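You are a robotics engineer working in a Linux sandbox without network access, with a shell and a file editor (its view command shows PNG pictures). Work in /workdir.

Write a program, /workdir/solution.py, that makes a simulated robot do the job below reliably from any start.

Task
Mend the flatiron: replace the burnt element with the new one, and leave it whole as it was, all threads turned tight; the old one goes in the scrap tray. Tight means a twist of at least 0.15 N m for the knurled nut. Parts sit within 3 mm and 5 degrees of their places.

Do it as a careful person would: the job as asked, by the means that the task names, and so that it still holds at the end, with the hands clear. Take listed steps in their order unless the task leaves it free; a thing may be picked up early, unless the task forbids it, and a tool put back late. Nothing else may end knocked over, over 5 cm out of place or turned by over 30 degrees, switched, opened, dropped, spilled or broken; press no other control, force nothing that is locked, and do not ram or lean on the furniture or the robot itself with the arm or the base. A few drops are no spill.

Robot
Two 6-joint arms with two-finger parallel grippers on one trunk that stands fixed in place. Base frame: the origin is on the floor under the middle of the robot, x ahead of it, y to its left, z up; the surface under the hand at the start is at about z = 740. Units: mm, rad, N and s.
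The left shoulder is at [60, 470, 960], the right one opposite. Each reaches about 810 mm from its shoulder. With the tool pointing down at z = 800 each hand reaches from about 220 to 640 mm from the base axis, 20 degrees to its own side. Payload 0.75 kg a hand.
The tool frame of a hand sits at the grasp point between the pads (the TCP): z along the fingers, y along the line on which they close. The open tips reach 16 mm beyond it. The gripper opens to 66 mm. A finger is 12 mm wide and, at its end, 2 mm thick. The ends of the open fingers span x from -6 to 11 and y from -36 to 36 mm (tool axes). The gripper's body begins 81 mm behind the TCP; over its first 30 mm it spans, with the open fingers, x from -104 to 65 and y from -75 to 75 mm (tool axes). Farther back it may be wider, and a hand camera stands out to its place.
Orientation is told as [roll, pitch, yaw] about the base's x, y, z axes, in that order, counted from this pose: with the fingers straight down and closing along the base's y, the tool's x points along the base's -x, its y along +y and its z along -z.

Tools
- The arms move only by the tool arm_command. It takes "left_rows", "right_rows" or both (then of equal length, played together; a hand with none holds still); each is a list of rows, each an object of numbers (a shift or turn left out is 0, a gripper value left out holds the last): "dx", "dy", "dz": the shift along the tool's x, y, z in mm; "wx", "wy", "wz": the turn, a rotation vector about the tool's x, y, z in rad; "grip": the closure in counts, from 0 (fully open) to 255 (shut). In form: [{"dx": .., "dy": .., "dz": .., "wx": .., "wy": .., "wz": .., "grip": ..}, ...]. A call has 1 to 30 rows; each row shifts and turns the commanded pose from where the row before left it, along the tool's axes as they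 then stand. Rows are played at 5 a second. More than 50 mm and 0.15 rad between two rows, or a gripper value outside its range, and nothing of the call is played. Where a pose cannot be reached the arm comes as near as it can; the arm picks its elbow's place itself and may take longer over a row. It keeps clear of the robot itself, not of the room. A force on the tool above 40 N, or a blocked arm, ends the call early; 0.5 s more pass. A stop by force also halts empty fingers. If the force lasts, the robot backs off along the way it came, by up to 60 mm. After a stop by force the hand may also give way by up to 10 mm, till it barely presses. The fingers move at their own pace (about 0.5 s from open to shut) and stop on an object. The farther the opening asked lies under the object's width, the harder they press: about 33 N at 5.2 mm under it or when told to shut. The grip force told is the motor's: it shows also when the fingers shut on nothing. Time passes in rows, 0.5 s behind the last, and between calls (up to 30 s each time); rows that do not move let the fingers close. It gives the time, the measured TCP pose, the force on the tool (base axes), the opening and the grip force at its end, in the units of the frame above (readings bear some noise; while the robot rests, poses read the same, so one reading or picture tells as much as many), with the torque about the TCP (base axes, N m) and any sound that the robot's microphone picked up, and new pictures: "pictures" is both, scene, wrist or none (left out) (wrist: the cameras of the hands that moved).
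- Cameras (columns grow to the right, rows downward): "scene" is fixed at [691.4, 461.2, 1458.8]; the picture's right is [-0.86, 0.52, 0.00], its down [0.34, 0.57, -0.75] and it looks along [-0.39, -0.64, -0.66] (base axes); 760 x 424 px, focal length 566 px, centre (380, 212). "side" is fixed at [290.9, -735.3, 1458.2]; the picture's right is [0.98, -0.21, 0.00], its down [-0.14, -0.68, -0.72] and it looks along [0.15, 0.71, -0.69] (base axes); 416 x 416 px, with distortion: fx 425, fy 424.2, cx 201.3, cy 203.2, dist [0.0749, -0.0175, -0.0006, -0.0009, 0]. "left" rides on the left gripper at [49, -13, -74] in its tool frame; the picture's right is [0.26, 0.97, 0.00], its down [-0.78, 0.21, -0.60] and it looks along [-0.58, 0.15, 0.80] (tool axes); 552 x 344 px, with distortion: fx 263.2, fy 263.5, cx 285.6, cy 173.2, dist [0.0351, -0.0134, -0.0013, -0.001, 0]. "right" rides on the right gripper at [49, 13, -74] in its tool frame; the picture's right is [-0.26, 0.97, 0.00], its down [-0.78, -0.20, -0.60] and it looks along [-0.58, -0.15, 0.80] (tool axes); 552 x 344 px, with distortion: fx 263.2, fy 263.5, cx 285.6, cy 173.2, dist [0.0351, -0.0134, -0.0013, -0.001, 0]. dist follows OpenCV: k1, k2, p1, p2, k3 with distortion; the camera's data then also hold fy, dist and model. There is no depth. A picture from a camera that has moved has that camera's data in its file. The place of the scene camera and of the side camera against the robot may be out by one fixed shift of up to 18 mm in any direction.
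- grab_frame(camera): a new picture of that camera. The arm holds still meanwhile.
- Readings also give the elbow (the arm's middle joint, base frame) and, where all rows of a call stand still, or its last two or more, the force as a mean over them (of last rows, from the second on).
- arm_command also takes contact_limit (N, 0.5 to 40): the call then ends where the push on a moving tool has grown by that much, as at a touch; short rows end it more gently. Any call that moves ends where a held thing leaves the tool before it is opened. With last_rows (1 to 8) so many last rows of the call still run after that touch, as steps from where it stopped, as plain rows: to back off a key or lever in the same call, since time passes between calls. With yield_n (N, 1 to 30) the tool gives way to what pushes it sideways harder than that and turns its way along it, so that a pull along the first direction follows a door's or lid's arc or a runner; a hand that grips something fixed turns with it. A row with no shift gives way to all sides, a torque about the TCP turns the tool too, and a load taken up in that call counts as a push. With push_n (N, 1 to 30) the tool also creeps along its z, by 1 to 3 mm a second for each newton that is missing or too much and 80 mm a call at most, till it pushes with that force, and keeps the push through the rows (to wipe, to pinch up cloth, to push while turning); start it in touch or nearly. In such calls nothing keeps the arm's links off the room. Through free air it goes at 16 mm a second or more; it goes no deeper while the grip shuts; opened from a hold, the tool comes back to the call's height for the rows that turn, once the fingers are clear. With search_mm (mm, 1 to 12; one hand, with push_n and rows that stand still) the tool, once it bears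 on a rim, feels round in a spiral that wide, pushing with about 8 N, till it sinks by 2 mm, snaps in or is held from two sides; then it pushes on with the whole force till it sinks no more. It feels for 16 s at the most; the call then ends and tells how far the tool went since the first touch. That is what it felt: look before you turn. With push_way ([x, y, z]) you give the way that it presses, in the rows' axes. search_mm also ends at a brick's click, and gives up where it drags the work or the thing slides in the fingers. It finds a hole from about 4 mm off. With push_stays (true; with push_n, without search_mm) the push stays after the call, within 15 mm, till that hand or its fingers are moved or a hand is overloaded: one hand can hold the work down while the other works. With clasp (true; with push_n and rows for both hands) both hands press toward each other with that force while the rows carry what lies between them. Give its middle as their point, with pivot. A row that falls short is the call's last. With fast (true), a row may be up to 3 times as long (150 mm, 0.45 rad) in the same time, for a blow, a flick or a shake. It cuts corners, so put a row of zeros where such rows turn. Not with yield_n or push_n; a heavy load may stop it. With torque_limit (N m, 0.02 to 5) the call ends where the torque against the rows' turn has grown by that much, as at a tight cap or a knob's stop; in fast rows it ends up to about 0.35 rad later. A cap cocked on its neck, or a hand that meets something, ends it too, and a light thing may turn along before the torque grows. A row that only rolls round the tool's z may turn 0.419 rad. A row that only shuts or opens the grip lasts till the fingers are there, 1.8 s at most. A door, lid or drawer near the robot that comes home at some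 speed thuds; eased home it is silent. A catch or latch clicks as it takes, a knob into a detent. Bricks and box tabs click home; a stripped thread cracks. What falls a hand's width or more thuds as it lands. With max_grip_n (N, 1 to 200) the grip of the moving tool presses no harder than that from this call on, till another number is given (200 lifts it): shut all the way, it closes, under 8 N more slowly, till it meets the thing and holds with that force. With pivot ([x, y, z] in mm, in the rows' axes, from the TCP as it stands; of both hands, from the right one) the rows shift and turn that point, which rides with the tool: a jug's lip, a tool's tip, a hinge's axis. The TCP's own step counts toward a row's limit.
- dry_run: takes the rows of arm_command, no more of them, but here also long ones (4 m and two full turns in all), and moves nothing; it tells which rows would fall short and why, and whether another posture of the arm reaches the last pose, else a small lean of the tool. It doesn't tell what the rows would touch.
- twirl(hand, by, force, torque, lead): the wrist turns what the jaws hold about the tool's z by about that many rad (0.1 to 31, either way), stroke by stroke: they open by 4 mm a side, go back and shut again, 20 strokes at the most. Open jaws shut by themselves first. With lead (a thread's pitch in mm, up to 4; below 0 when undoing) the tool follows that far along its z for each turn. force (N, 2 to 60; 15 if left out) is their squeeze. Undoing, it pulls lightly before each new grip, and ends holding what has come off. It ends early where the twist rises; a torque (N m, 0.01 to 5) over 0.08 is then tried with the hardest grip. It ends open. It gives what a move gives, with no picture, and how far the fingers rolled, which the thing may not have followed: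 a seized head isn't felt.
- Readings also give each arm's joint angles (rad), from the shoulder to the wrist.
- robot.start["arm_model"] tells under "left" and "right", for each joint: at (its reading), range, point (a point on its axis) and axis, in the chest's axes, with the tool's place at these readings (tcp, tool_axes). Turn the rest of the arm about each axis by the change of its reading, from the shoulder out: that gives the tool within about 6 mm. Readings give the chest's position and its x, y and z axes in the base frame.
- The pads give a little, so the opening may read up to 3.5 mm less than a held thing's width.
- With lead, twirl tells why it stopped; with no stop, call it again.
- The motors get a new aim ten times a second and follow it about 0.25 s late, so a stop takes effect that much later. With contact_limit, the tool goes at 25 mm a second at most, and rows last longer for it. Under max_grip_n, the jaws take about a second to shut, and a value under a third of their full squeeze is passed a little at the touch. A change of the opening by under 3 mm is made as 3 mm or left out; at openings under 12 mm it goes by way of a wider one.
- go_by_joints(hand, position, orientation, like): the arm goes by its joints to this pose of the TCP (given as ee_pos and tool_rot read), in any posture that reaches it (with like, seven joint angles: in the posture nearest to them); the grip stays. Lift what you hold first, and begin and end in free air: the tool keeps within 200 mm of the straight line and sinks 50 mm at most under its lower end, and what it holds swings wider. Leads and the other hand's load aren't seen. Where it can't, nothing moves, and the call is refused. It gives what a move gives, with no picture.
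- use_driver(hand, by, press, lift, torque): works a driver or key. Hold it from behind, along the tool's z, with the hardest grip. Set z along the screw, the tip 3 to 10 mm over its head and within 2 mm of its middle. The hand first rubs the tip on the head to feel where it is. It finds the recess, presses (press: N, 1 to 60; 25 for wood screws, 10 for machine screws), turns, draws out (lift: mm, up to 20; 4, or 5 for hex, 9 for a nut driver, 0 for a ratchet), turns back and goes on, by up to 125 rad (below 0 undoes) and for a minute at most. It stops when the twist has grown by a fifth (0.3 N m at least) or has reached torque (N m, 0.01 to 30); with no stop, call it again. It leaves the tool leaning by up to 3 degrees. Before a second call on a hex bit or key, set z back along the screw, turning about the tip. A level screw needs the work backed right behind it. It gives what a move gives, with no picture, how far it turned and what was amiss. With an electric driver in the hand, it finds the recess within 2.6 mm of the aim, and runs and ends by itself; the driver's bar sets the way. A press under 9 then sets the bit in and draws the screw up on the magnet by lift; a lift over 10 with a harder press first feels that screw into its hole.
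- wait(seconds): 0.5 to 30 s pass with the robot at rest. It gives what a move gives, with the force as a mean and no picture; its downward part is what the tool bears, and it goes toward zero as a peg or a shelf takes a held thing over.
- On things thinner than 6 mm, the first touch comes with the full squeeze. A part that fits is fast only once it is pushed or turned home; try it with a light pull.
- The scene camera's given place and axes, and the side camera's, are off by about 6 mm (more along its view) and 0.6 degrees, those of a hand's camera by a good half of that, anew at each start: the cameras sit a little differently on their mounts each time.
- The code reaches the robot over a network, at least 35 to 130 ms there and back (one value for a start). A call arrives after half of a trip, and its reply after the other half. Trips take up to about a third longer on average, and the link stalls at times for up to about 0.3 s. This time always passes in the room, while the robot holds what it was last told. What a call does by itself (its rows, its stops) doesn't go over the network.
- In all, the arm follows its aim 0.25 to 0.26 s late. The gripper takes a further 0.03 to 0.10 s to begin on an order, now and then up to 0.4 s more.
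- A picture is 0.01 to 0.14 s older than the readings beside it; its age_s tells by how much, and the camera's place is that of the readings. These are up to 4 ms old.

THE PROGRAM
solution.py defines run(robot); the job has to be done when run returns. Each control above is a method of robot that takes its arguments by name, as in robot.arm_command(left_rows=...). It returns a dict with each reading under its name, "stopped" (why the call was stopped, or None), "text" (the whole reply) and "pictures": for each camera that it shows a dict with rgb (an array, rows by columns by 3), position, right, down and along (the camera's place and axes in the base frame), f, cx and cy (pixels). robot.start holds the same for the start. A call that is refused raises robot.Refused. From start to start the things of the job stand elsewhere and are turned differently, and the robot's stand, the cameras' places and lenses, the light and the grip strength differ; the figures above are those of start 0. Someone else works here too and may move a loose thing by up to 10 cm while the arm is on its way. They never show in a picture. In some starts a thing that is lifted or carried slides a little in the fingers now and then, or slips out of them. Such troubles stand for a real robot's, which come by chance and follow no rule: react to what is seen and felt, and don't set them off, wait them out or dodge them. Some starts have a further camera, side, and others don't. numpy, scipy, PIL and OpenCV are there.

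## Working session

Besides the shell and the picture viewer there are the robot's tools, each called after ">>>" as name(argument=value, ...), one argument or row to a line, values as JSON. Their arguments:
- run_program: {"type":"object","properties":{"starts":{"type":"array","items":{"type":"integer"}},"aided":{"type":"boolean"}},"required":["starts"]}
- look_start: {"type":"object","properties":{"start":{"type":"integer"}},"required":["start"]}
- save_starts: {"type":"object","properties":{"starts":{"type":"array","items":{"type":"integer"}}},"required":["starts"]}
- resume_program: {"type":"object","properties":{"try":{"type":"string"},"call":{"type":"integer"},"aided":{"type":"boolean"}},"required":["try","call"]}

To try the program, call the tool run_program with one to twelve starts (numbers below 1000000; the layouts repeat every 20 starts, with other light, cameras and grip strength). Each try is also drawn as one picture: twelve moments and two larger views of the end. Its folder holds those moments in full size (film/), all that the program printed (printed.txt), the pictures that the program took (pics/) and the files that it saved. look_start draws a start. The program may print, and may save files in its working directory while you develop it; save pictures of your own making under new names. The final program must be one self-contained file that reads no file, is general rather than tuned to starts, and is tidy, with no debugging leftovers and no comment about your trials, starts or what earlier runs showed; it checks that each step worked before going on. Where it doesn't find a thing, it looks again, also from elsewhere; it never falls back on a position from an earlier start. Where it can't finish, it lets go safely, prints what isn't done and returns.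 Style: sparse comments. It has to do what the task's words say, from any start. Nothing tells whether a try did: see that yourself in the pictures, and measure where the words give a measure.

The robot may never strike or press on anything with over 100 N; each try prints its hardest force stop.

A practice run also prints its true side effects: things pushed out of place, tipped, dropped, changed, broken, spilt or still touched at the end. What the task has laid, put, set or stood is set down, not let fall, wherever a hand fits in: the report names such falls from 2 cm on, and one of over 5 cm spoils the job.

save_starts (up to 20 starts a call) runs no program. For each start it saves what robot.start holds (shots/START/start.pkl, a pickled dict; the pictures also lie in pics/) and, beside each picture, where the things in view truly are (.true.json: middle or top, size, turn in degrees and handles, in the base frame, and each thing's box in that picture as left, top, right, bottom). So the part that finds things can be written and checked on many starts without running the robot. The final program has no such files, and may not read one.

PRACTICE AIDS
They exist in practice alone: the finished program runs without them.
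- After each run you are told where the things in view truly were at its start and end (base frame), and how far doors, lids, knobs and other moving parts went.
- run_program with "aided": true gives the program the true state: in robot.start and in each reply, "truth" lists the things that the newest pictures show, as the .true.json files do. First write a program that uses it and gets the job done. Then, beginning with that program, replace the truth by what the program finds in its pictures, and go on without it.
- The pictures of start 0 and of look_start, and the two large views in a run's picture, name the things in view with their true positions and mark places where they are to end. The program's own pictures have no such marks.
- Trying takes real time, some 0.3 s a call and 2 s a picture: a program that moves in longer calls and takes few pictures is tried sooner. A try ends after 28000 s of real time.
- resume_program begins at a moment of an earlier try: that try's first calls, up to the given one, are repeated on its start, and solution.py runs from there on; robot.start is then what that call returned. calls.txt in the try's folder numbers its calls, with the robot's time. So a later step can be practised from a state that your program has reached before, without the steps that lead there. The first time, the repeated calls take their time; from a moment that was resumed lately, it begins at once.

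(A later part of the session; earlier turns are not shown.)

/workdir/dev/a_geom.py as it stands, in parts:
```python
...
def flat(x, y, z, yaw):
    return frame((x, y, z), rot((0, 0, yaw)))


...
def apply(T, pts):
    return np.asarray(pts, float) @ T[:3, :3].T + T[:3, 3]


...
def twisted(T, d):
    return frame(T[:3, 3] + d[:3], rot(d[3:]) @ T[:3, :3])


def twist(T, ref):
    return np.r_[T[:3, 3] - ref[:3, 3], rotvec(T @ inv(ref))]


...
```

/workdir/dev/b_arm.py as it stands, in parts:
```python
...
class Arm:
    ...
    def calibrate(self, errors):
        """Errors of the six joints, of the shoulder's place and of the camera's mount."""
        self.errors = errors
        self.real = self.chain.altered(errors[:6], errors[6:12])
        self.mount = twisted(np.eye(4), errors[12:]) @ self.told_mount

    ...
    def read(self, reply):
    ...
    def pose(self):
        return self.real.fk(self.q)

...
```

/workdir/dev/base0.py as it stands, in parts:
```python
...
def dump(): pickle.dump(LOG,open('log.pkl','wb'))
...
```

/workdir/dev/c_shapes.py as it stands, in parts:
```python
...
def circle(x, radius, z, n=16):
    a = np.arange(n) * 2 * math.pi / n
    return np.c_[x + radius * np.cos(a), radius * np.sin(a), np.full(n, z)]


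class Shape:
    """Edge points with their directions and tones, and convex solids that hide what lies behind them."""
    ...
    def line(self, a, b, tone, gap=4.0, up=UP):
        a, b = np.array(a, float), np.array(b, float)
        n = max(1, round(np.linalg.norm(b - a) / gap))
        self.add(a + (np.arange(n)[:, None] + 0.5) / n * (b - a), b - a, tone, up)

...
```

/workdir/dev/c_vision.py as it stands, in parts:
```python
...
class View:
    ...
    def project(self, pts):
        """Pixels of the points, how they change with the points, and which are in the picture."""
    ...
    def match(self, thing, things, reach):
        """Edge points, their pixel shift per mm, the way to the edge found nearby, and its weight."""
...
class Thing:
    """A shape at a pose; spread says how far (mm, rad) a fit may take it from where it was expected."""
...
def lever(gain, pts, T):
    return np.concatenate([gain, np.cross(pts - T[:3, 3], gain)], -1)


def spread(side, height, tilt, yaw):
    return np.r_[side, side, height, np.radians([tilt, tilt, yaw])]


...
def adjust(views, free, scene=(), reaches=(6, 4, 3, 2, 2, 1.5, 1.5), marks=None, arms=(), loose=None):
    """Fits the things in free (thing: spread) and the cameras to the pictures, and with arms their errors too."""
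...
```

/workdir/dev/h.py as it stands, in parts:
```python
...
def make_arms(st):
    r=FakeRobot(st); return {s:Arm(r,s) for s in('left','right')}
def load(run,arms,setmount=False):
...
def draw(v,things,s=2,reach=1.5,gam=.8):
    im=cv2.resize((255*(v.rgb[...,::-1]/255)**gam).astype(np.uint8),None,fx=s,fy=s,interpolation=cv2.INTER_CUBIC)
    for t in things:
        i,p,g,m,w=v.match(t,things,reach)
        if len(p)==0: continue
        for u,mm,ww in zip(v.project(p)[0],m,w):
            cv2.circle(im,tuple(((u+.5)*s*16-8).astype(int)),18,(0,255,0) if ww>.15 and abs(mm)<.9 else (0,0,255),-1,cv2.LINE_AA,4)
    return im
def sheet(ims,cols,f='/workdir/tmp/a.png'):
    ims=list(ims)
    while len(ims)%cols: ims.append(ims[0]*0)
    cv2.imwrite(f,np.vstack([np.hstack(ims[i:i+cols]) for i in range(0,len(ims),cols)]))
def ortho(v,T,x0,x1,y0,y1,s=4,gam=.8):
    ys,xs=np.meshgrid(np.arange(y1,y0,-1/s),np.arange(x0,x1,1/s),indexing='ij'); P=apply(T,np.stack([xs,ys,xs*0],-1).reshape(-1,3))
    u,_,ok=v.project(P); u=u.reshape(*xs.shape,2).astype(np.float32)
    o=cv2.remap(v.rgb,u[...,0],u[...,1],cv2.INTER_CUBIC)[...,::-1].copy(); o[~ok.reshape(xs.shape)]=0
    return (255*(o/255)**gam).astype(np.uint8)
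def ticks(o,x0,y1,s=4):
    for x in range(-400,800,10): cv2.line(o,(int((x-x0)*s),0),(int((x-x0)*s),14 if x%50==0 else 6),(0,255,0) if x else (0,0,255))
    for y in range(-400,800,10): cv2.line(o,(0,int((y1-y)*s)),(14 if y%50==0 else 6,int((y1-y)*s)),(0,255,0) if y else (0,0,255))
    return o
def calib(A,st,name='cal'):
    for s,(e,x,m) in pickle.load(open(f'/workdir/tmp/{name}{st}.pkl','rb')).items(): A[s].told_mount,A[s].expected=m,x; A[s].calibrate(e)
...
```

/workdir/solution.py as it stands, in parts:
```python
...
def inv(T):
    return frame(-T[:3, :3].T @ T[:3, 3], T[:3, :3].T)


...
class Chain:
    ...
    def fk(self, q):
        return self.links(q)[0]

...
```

```bash
cd /workdir && cat > tmp/p3.py <<'E'
exec(open('/workdir/dev/h.py').read())
ims=[]
for st in(1,22):
  A=make_arms(st); V=load(f'003_start{st}',A); calib(A,st)
  for s,a in A.items():
    W=[v for v in V if v.arm is a][::6][:7]; v=copy.copy(W[0]); v.nudge=np.zeros(6)
    m=np.mean([w.rgb for w in W],0); S=5
    im=cv2.resize((255*(m[...,::-1]/255)**.7).astype(np.uint8),None,fx=S,fy=S,interpolation=cv2.INTER_CUBIC)
    T=a.real.fk(v.q); w=[h[2] for h in v.hands if h[0] is a][0]; print(w)
    for sg in(1,-1):
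      for p in [(-2,0,16),(8.5,0,16),(-2,2,16),(8.5,2,16),(-8,0,-20),(14,0,-20)]:
        u=v.project(apply(T,[[p[0],sg*(p[1]+w/2),p[2]]]))[0][0]
        cv2.circle(im,tuple(((u+.5)*S*16-8).astype(int)),36,(0,255,0) if p[1]==0 else (0,0,255),-1,cv2.LINE_AA,4)
    ims.append(im[70*S:250*S,120*S:470*S])
sheet(ims,1)
E
python3 tmp/p3.py
```

```text
66.0
66.0
66.0
66.0
```

View /workdir/tmp/a.png

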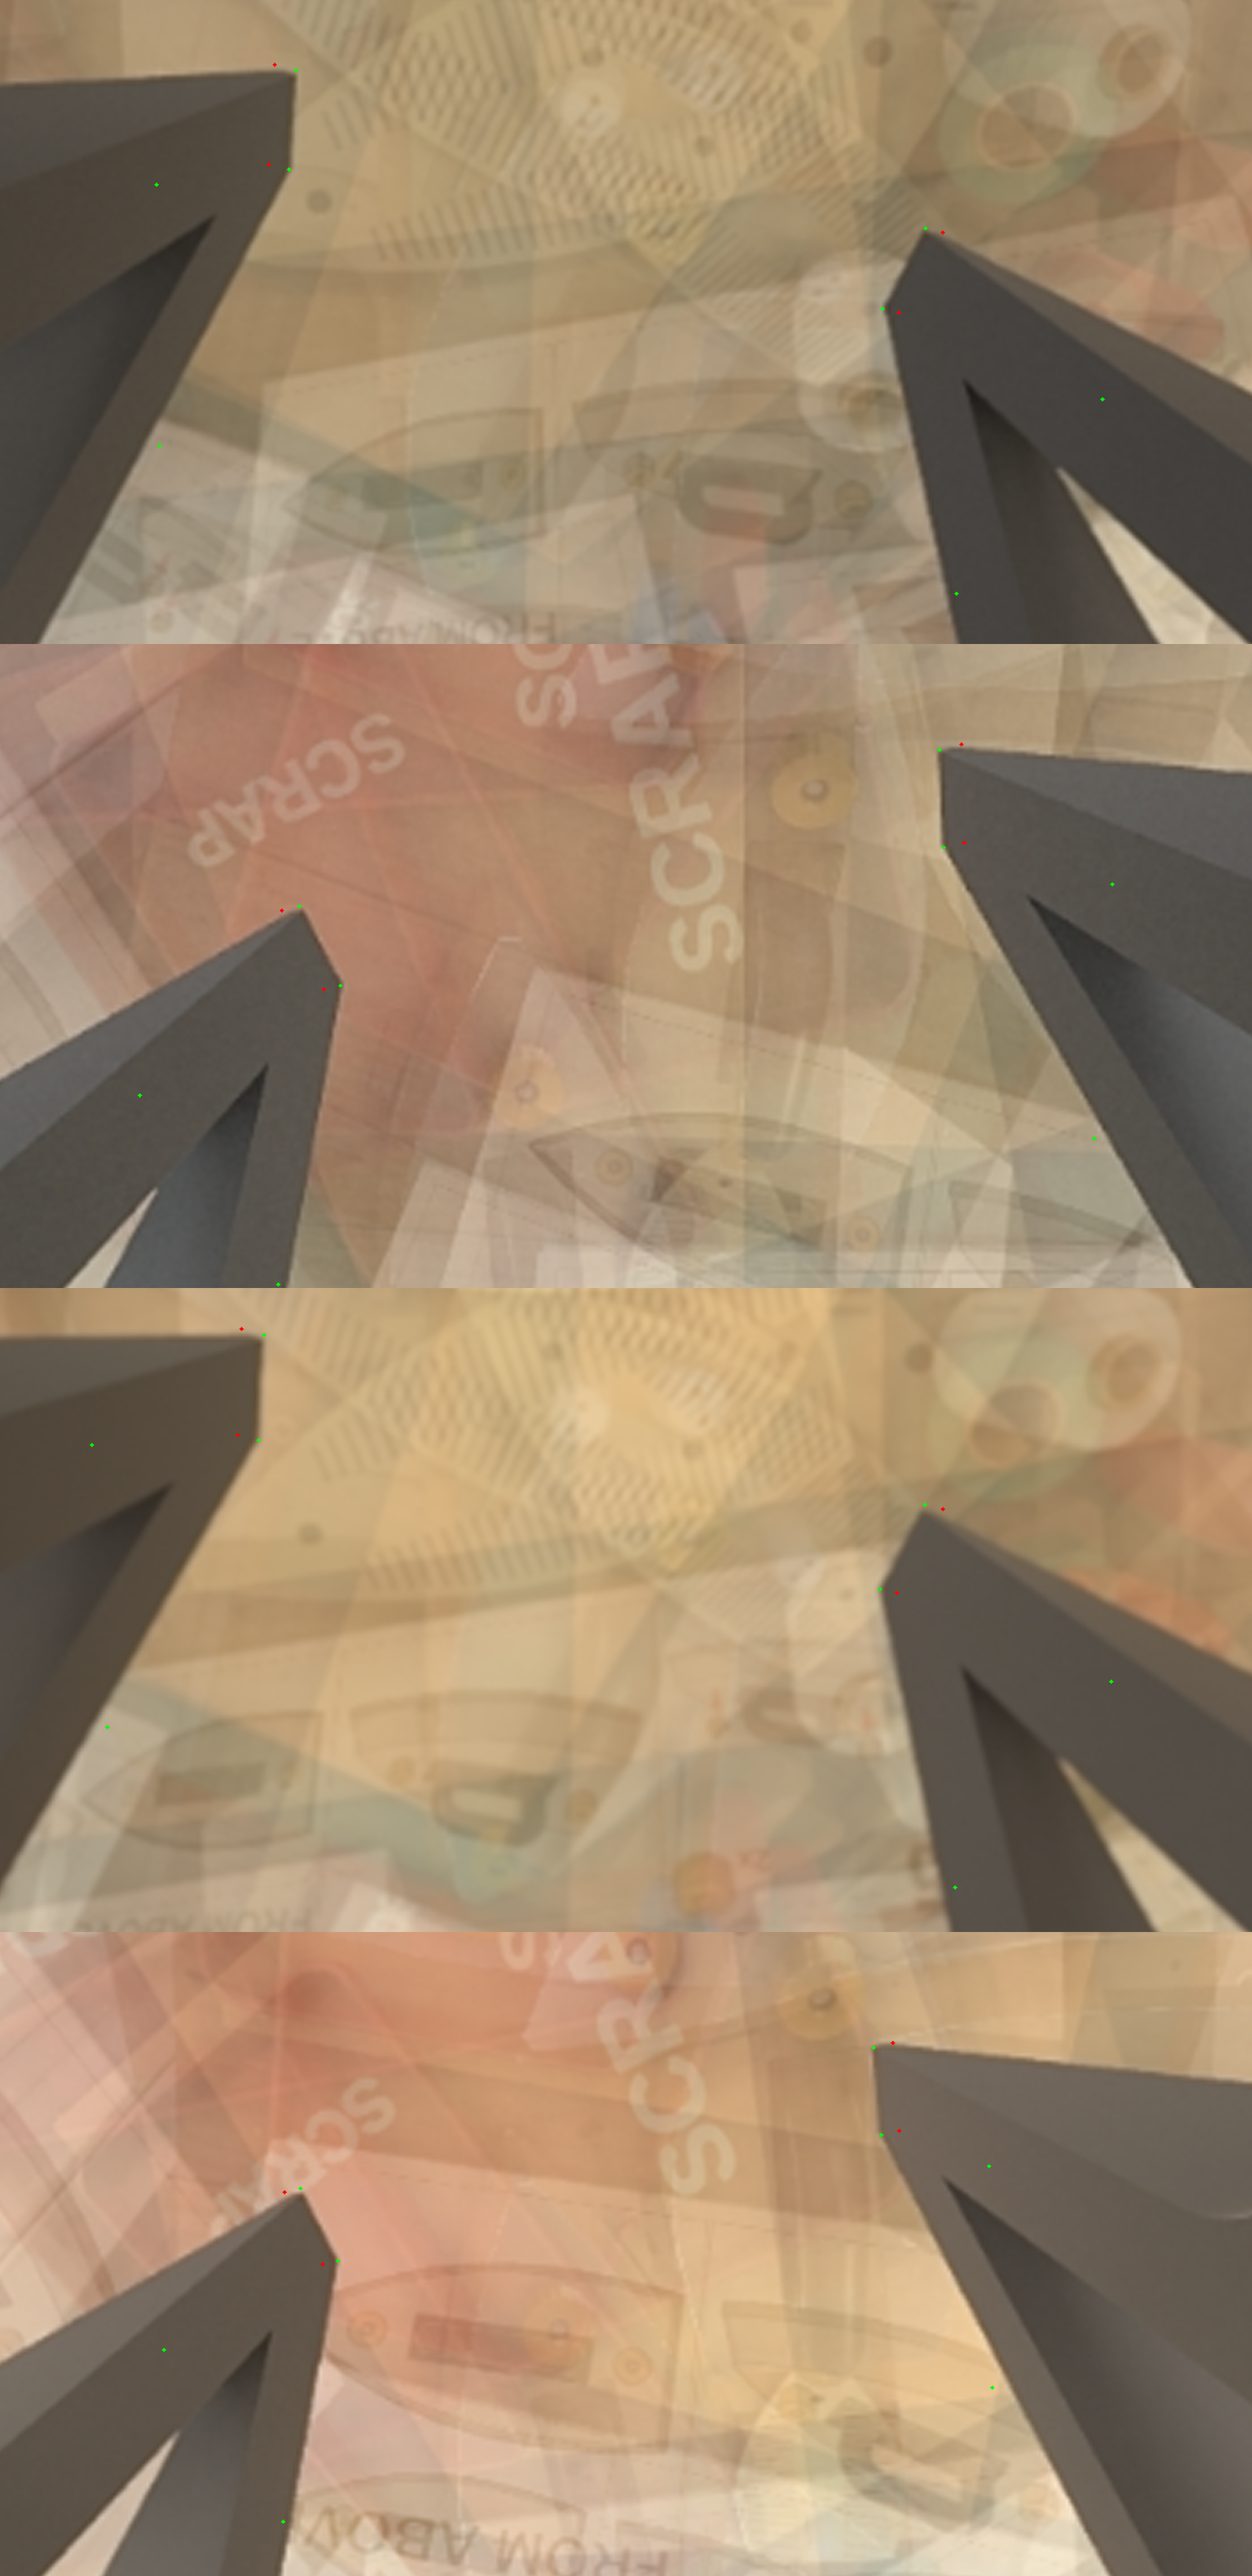

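```bash
cd /workdir && cat > tmp/p3.py <<'E'
exec(open('/workdir/dev/h.py').read())
from scipy.optimize import least_squares
W4=[]
for st in(1,22):
  A=make_arms(st); V=load(f'003_start{st}',A); calib(A,st)
  for s,a in A.items():
    W=[v for v in V if v.arm is a][::6][:7]; v=copy.copy(W[0]); v.nudge=np.zeros(6); v.hands=[]
    v.tones=np.mean([w.tones for w in W],0); v.rgb=np.mean([w.rgb for w in W],0).astype(np.uint8); W4.append(v)
pickle.dump(W4,open('tmp/fing.pkl','wb'))
def shape(p):
    S=Shape()
    for sg in(1,-1):
        m=np.array([1,sg,1]); o=np.array([0,33,0])
        far,near=np.array([p[0],0,16]),np.array([p[1],0,16])
        for a,b,up,gap in ((far,near,(0,0,1),1.5),((p[2],0,-15),far,(0,-1,0),3),((p[1],p[3],16),(p[4],p[5],-15),(1,0,0),3)):
            n=len(S.points); S.line((o+a)*m,(o+b)*m,DARK,gap)
    return S
def shape(p):
    S=Shape()
    for sg in(1,-1):
        m=np.array([1,sg,1]); o=np.array([0,33,0])
        for a,b,out,gap in (((p[0],0,16),(p[1],0,16),(0,0,1),1.5),((p[2],0,-15),(p[0],0,16),(-1,0,0),3),((p[1],p[3],16),(p[4],p[5],-15),(0,1,0),3)):
            n=len(S.points); S.line((o+a)*m,(o+b)*m,DARK,gap); S.out[n:]=np.array(out)*m
    return S
p=np.array([-2,8.5,-7,1.5,13.5,14.])
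for reach in(30,20,10,5,3,2,2):
    Js=[];ms=[];ws=[]
    for v in W4:
        T=v.arm.real.fk(v.q); S=shape(p); t=Thing('f',S,T); i,pts,g,m,w=v.match(t,[],reach)
        J=np.stack([(((shape(p+.01*e).points if len(shape(p+.01*e).points)==len(S.points) else S.points)-S.points)[i]@T[:3,:3].T*g).sum(1)/.01 for e in np.eye(6)],1)
        Js.append(J);ms.append(m);ws.append(w/(1+(m/(.4*reach))**2))
    J,m,w=map(np.concatenate,(Js,ms,ws)); p=p+np.linalg.solve(J.T*w@J+np.diag([.1,.1,.1,.1,3,.1]),J.T@(w*m)); print(p,np.median(abs(m)),len(m))
for v in W4:
    a=v.arm; e=a.errors.copy(); e0=e.copy(); e[12:]=0; a.calibrate(e); T=a.real.fk(v.q); t=Thing('f',shape(p),T); v.nudge=np.zeros(6)
    adjust([v],{t:spread(5,5,.35,.35)},reaches=(30,20,12,8,5,3,2,1.5,1.5),loose={v:VIEW_SPREAD/100})
    print(twist(inv(t.pose)@T,np.eye(4))*([1]*3+[57]*3),e0[12:]*([1]*3+[57]*3),t.score); v.t=t
sheet([draw(v,[v.t]) for v in W4],2)
E
python3 tmp/p3.py
```

```text
[-1.93  7.33 -7.27  3.69 13.63 16.98] 0.8532260327831709 224
[-1.92  7.32 -7.31  4.21 13.65 17.46] 0.4814450835112387 216
[-1.89  7.29 -7.42  4.33 13.62 17.57] 0.4256012988563638 216
[-1.83  7.25 -7.67  4.46 13.57 17.7 ] 0.427842499214237 216
[-1.75  7.19 -8.06  4.63 13.5  17.9 ] 0.41614340422496765 224
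[-1.73  7.14 -8.34  4.81 13.4  18.17] 0.36009934413152117 224
[-1.74  7.13 -8.39  4.84 13.35 18.33] 0.3233604726395177 224
[-3.19  0.03 -1.21  0.01  0.01  0.32] [-3.18  0.09 -0.93  0.04  0.03 -0.02] 0.8571428571428571
[ 1.03 -2.76  4.01  0.02  0.1   0.07] [ 0.91 -2.79  4.4  -0.12  0.19 -0.04] 0.8571428571428571
[-5.65  2.61  2.04  0.16 -0.04  0.02] [-5.69  2.49  2.1   0.16 -0.06 -0.  ] 0.8571428571428571
[ 4.41  0.84 -4.12  0.03  0.1   0.07] [ 4.98  1.41 -5.84 -0.27  0.04  0.03] 0.7678571428571429
```

View /workdir/tmp/a.png

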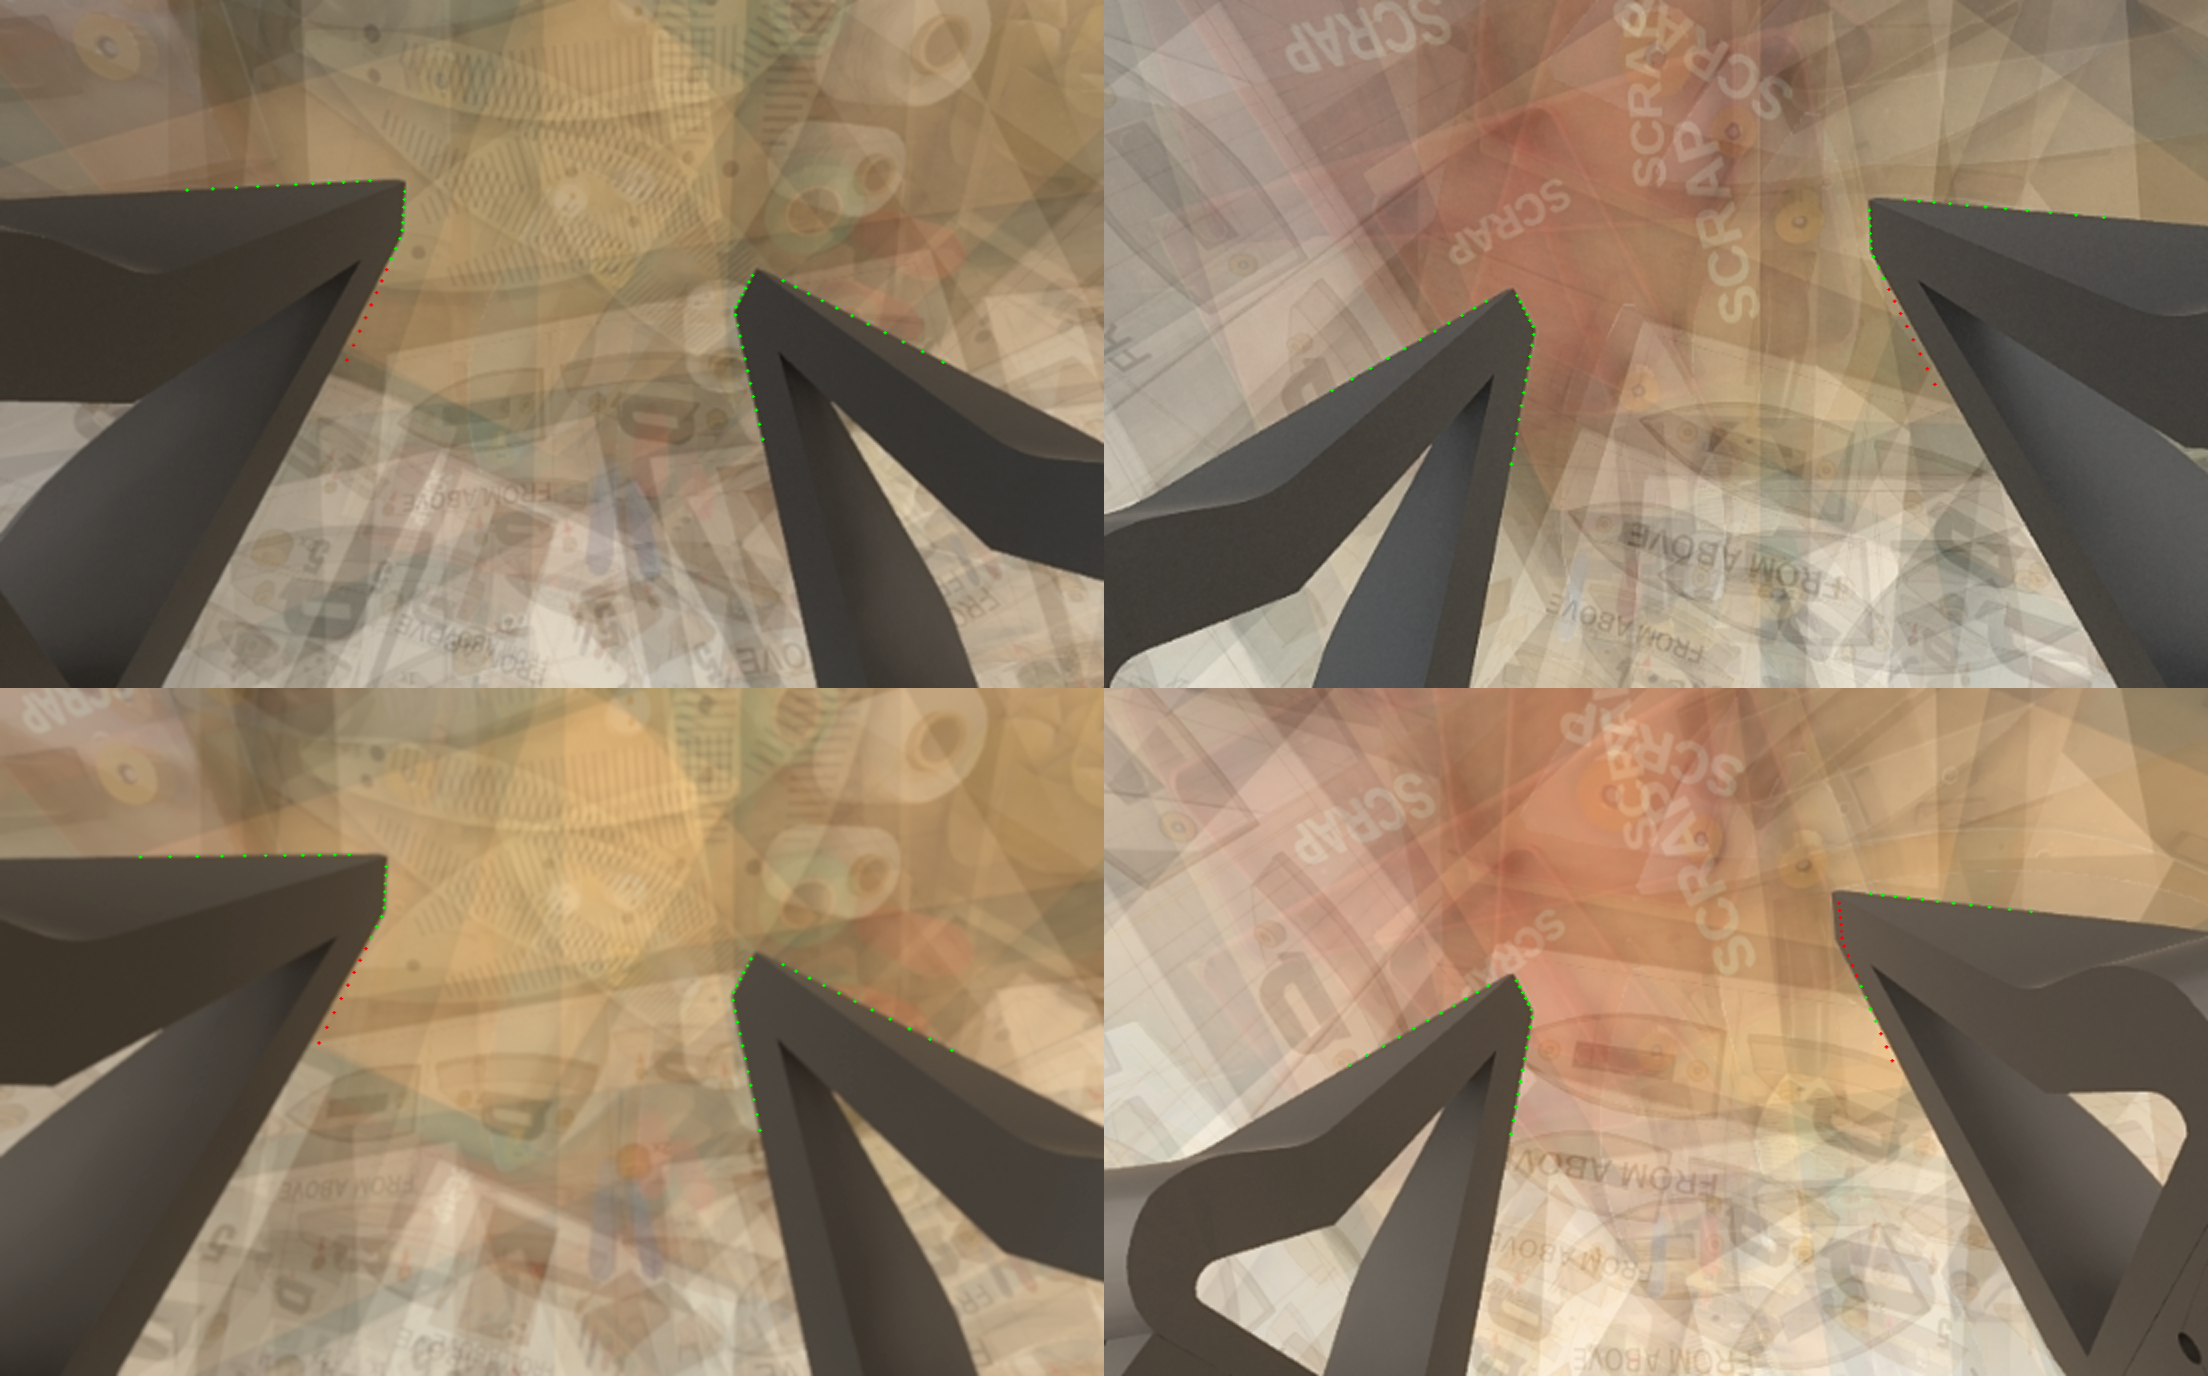

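```bash
cd /workdir && cat > tmp/p3.py <<'E'
exec(open('/workdir/dev/h.py').read())
W4=pickle.load(open('tmp/fing.pkl','rb'))
def shape(p):
    S=Shape()
    for sg in(1,-1):
        m=np.array([1,sg,1]); o=np.array([0,33,0])
        for a,b,out,n in (((p[0],p[7],16),(p[1],p[7],16),(0,0,1),10),((p[2],p[6],-15),(p[0],p[7],16),(-1,0,0),10),((p[1],p[3],16),(p[4],p[5],-15),(0,1,0),10)):
            k=len(S.points); S.line((o+a)*m,(o+b)*m,DARK,np.linalg.norm(np.subtract(a,b))/n); S.out[k:]=np.array(out)*m
    return S
p=np.array([-2,8.5,-7,1.5,13.5,14.,0,0])
for reach in(20,10,5,4,3,3,2,2):
    Js=[];ms=[];ws=[]
    for v in W4:
        T=v.arm.real.fk(v.q); S=shape(p); t=Thing('f',S,T); i,pts,g,m,w=v.match(t,[],reach)
        J=np.stack([((shape(p+.01*e).points-S.points)[i]@T[:3,:3].T*g).sum(1)/.01 for e in np.eye(8)],1)
        Js.append(J);ms.append(m);ws.append(w/(1+(m/(.4*reach))**2))
    J,m,w=map(np.concatenate,(Js,ms,ws)); p=p+np.linalg.solve(J.T*w@J+.1*np.eye(8),J.T@(w*m)); print(p,np.median(abs(m)),len(m))
for v in W4:
    a=v.arm; e=a.errors.copy(); e0=e.copy(); e[12:]=0; a.calibrate(e); T=a.real.fk(v.q); t=Thing('f',shape(p),T); v.nudge=np.zeros(6)
    adjust([v],{t:spread(5,5,.35,.35)},reaches=(30,25,20,15,12,10,8,6,5,4,3,2,2),loose={v:VIEW_SPREAD/100})
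    print(twist(inv(t.pose)@T,np.eye(4))*([1]*3+[57]*3),e0[12:]*([1]*3+[57]*3),t.score); v.t=t
E
python3 tmp/p3.py
```

```text
[ -1.84   7.3  -11.71   3.81  13.77  16.57   2.39  -0.05] 0.6456912084039519 240
[ -1.82   7.28 -13.     4.39  13.72  17.2    3.04  -0.06] 0.3141528021354496 240
[ -1.82   7.25 -13.09   4.5   13.63  17.49   3.08  -0.06] 0.2810053981120024 240
[ -1.82   7.25 -13.13   4.51  13.54  17.76   3.1   -0.06] 0.2658711045721263 240
[ -1.83   7.24 -13.18   4.54  13.45  18.02   3.12  -0.06] 0.2606287293664423 240
[ -1.82   7.22 -13.19   4.58  13.45  18.     3.13  -0.06] 0.24516617921346942 240
[ -1.83   7.18 -13.28   4.71  13.38  18.21   3.17  -0.06] 0.25827794165967194 240
[ -1.83   7.2  -13.29   4.65  13.36  18.28   3.18  -0.06] 0.22206526504012988 240
[-3.3   0.   -0.88 -0.05  0.04  0.3 ] [-3.18  0.09 -0.93  0.04  0.03 -0.02] 1.0
[ 1.   -2.82  4.11 -0.08  0.09  0.  ] [ 0.91 -2.79  4.4  -0.12  0.19 -0.04] 1.0
[-5.73  2.56  2.28  0.1  -0.02 -0.01] [-5.69  2.49  2.1   0.16 -0.06 -0.  ] 1.0
[ 4.95  1.5  -5.81 -0.22  0.07  0.25] [ 4.98  1.41 -5.84 -0.27  0.04  0.03] 1.0
```

```bash
cd /workdir
cat > tmp/p4.py <<'E'
exec(open('/workdir/dev/h.py').read())
A=make_arms(1); V=load('014_start1',A); V2=load('012_start1',A); V1=load('011_start1',A); V3=load('013_start1',A); calib(A,1)
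Y=-math.pi/2
ims=[]
for vs,T in (([V[14],V[18],V[20]],flat(359.5,-24.5,762,Y)),([V[1],V[4]],flat(359.5,-24.5,764,Y)),([V2[5],V2[9],V2[15]],flat(359.5,-24.5,770,Y))):
    for v in vs: ims.append(ticks(ortho(v,T,-115,140,-62,62),-115,62))
sheet(ims,2)
E
python3 tmp/p4.py
```

```text
(no output)
```

View /workdir/tmp/a.png

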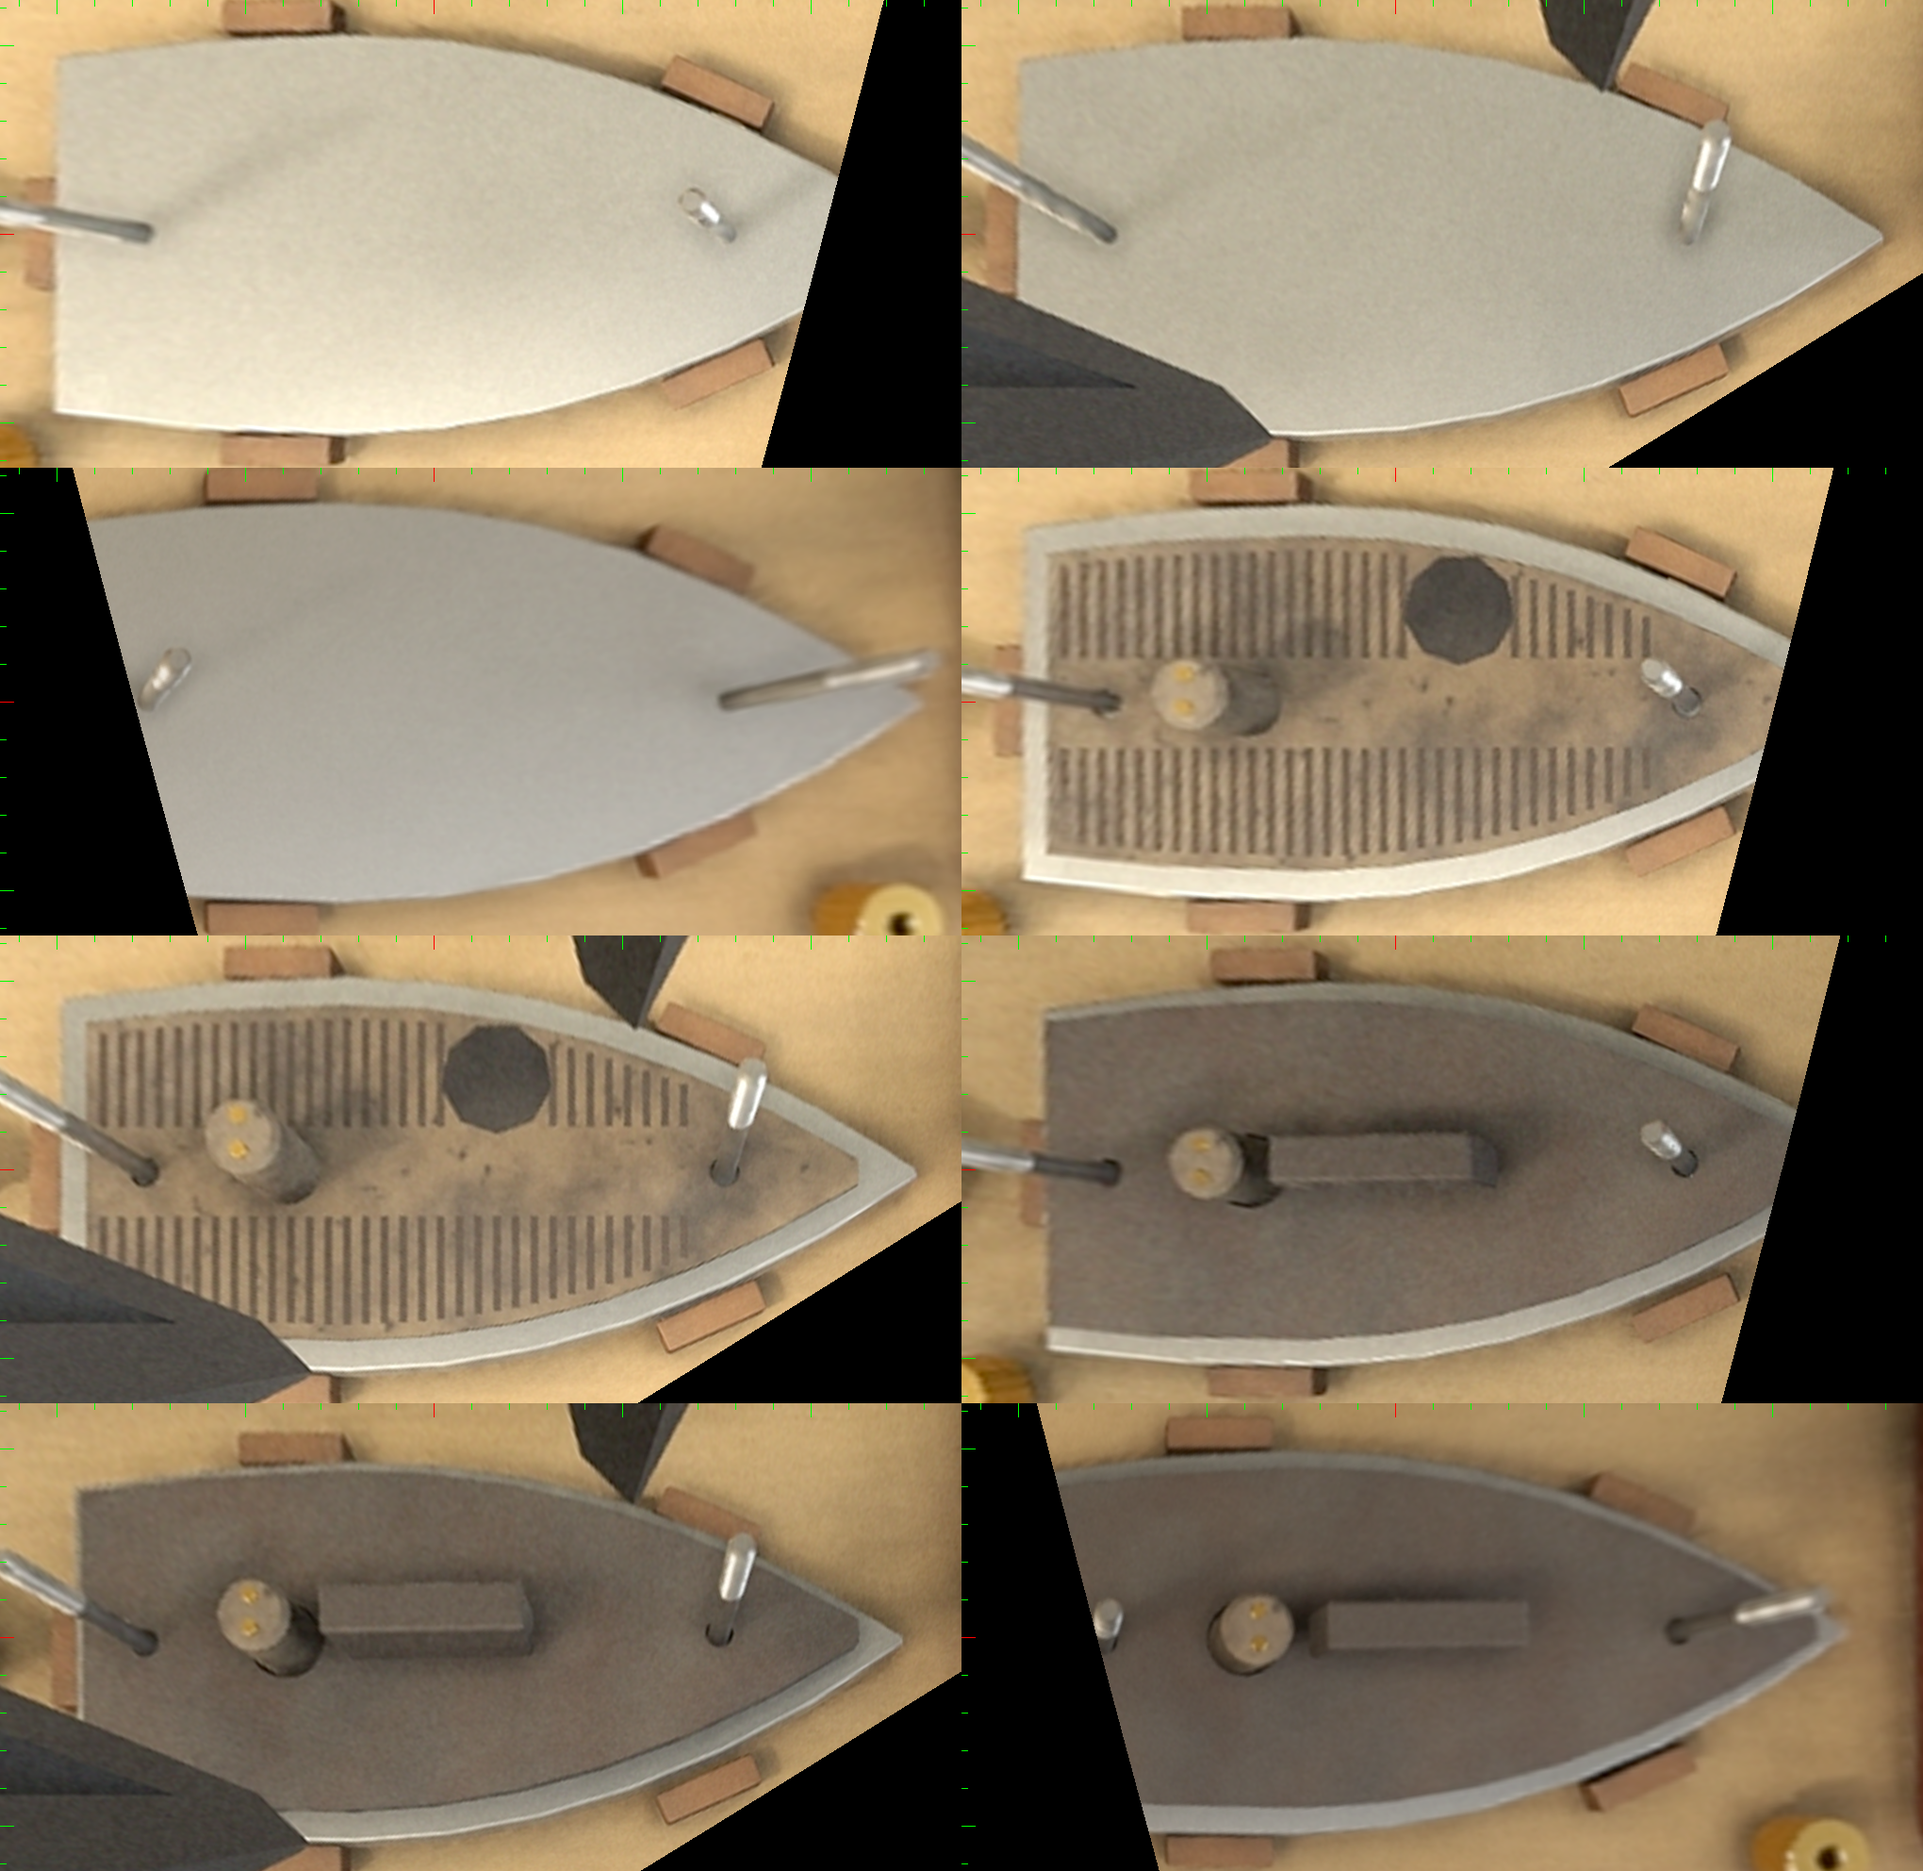

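```bash
cd /workdir && cat >> dev/h.py <<'E'
def fitshape(fn,p,sig,groups,reaches=(5,4,3,3,2,2,2,1.5,1.5,1.5),sp=None):
    # groups: (views, thing, scene); fn(p) must keep its number of points
    p=np.array(p,float); p0=p.copy(); sig=np.broadcast_to(sig,p.shape); n=len(p); pri=[g[1].pose for g in groups]
    sps=[g[3] if len(g)>3 else sp if sp is not None else spread(3,.02,.01,1) for g in groups]
    for reach in reaches:
        S=fn(p); D=np.stack([(fn(p+.01*e).points-S.points)/.01 for e in np.eye(n)],2)
        VV=list(dict.fromkeys(v for g in groups for v in g[0])); N=n+6*len(groups)+6*len(VV); H=np.zeros((N,N)); G=np.zeros(N); ms=[]
        for k,(vs,t,sc,*_) in enumerate(groups):
            t.shape=S
            for v in vs:
                i,pts,g,m,w=v.match(t,[t,*sc],reach)
                if not len(i): continue
                ms.append(m[w>.15]); w=w/(1+(m/(.4*reach))**2)**2/.36; J=np.zeros((len(i),N))
                J[:,:n]=np.einsum('ni,nip->np',g@t.pose[:3,:3],D[i]); J[:,n+6*k:n+6*k+6]=lever(g,pts,t.pose); a=n+6*len(groups)+6*VV.index(v); J[:,a:a+6]=-lever(g,pts,v.pose)
                H+=J.T*w@J; G+=J.T@(w*m)
        s=np.r_[sig,np.concatenate(sps),np.tile(VIEW_SPREAD*.6,len(VV))]; now=np.r_[p-p0,np.concatenate([twist(g[1].pose,q) for g,q in zip(groups,pri)]),np.concatenate([v.nudge for v in VV])]
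        C=np.linalg.inv(H+np.diag(s**-2.)); d=C@(G-now/s**2); p+=d[:n]
        for k,g in enumerate(groups): g[1].pose=twisted(g[1].pose,d[n+6*k:n+6*k+6])
        for k,v in enumerate(VV): a=n+6*len(groups)+6*k; v.nudge=v.nudge+d[a:a+6]
    print('p',p,'\n sd',np.sqrt(np.diag(C))[:n],'med',np.median(abs(np.concatenate(ms))))
    for g in groups: g[1].shape=fn(p); print('  pose',pose6(g[1].pose))
    return p
def pose6(T): return np.r_[T[:3,3],Rotation.from_matrix(T[:3,:3]).as_euler('xyz',degrees=True)]
def nline(S,a,b,tone,n,out=None):
    k=len(S.points); S.line(a,b,tone,np.linalg.norm(np.subtract(a,b))/n)
    if out is not None: S.out[k:]=out
def nboat(S,xs,ws,z,tone,n=4,nose=1):
    for sg in(1,-1):
        for i in range(len(xs)-1):
            a,b=(xs[i],-sg*ws[i],z),(xs[i+1],-sg*ws[i+1],z); nline(S,*((a,b) if sg>0 else (b,a)),tone,n)
    nline(S,(xs[0],ws[0],z),(xs[0],-ws[0],z),tone,16)
    if nose: nline(S,(xs[-1],-ws[-1],z),(xs[-1],ws[-1],z),tone,nose)
E
cat > tmp/p4.py <<'E'
exec(open('/workdir/dev/h.py').read())
A=make_arms(1); V=load('014_start1',A); V2=load('012_start1',A); V1=load('011_start1',A); V3=load('013_start1',A); calib(A,1)
Y=-math.pi/2
XS=np.r_[-90:125:10.]
base=lambda x: np.interp(x,[-101,-55,-25,2,30,58,85,110,130],[47,51.5,53,52,47.5,39,28,14,1])
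def sole(p):
    S=Shape(); nboat(S,np.r_[p[0],XS,p[1]],p[2:],10,COOL,3,0); return S
t=Thing('sole',None,flat(359.5,-24.5,752,Y))
vs=V[14:22]+[V[33],V[34]][:0]
p=np.r_[-101,130,base(np.r_[-101,XS,130])]
p=fitshape(sole,p,np.r_[.5,.01,[2]*(len(p)-2)],[(vs,t,[])],sp=spread(3,1,.2,1))
print(np.diff(p[2:])/np.diff(np.r_[p[0],XS,p[1]])*10)
sheet([draw(v,[t],1.2) for v in vs],3)
pickle.dump((p,t.pose),open('tmp/sole.pkl','wb'))
E
python3 tmp/p4.py
```

```text
p [-100.94  130.     47.25   48.64   49.91   51.16   52.23   52.65   52.97   53.39   53.58   52.61   52.2    50.66   48.97   47.08   44.15   41.47   38.16   34.23   30.2
   24.99   19.81   14.21    7.77    1.41] 
 sd [0.4  0.01 0.24 0.17 0.17 0.19 0.18 0.16 0.13 0.13 0.14 0.13 0.13 0.14 0.13 0.15 0.16 0.16 0.19 0.2  0.22 0.25 0.24 0.28 0.31 0.33] med 0.14713844353156902
  pose [359.56 -24.41 750.79  -0.31   0.19 -89.98]
[ 1.26  1.27  1.25  1.07  0.43  0.32  0.42  0.19 -0.97 -0.4  -1.55 -1.69 -1.89 -2.93 -2.68 -3.31 -3.93 -4.03 -5.21 -5.18 -5.6  -6.44 -6.36]
```

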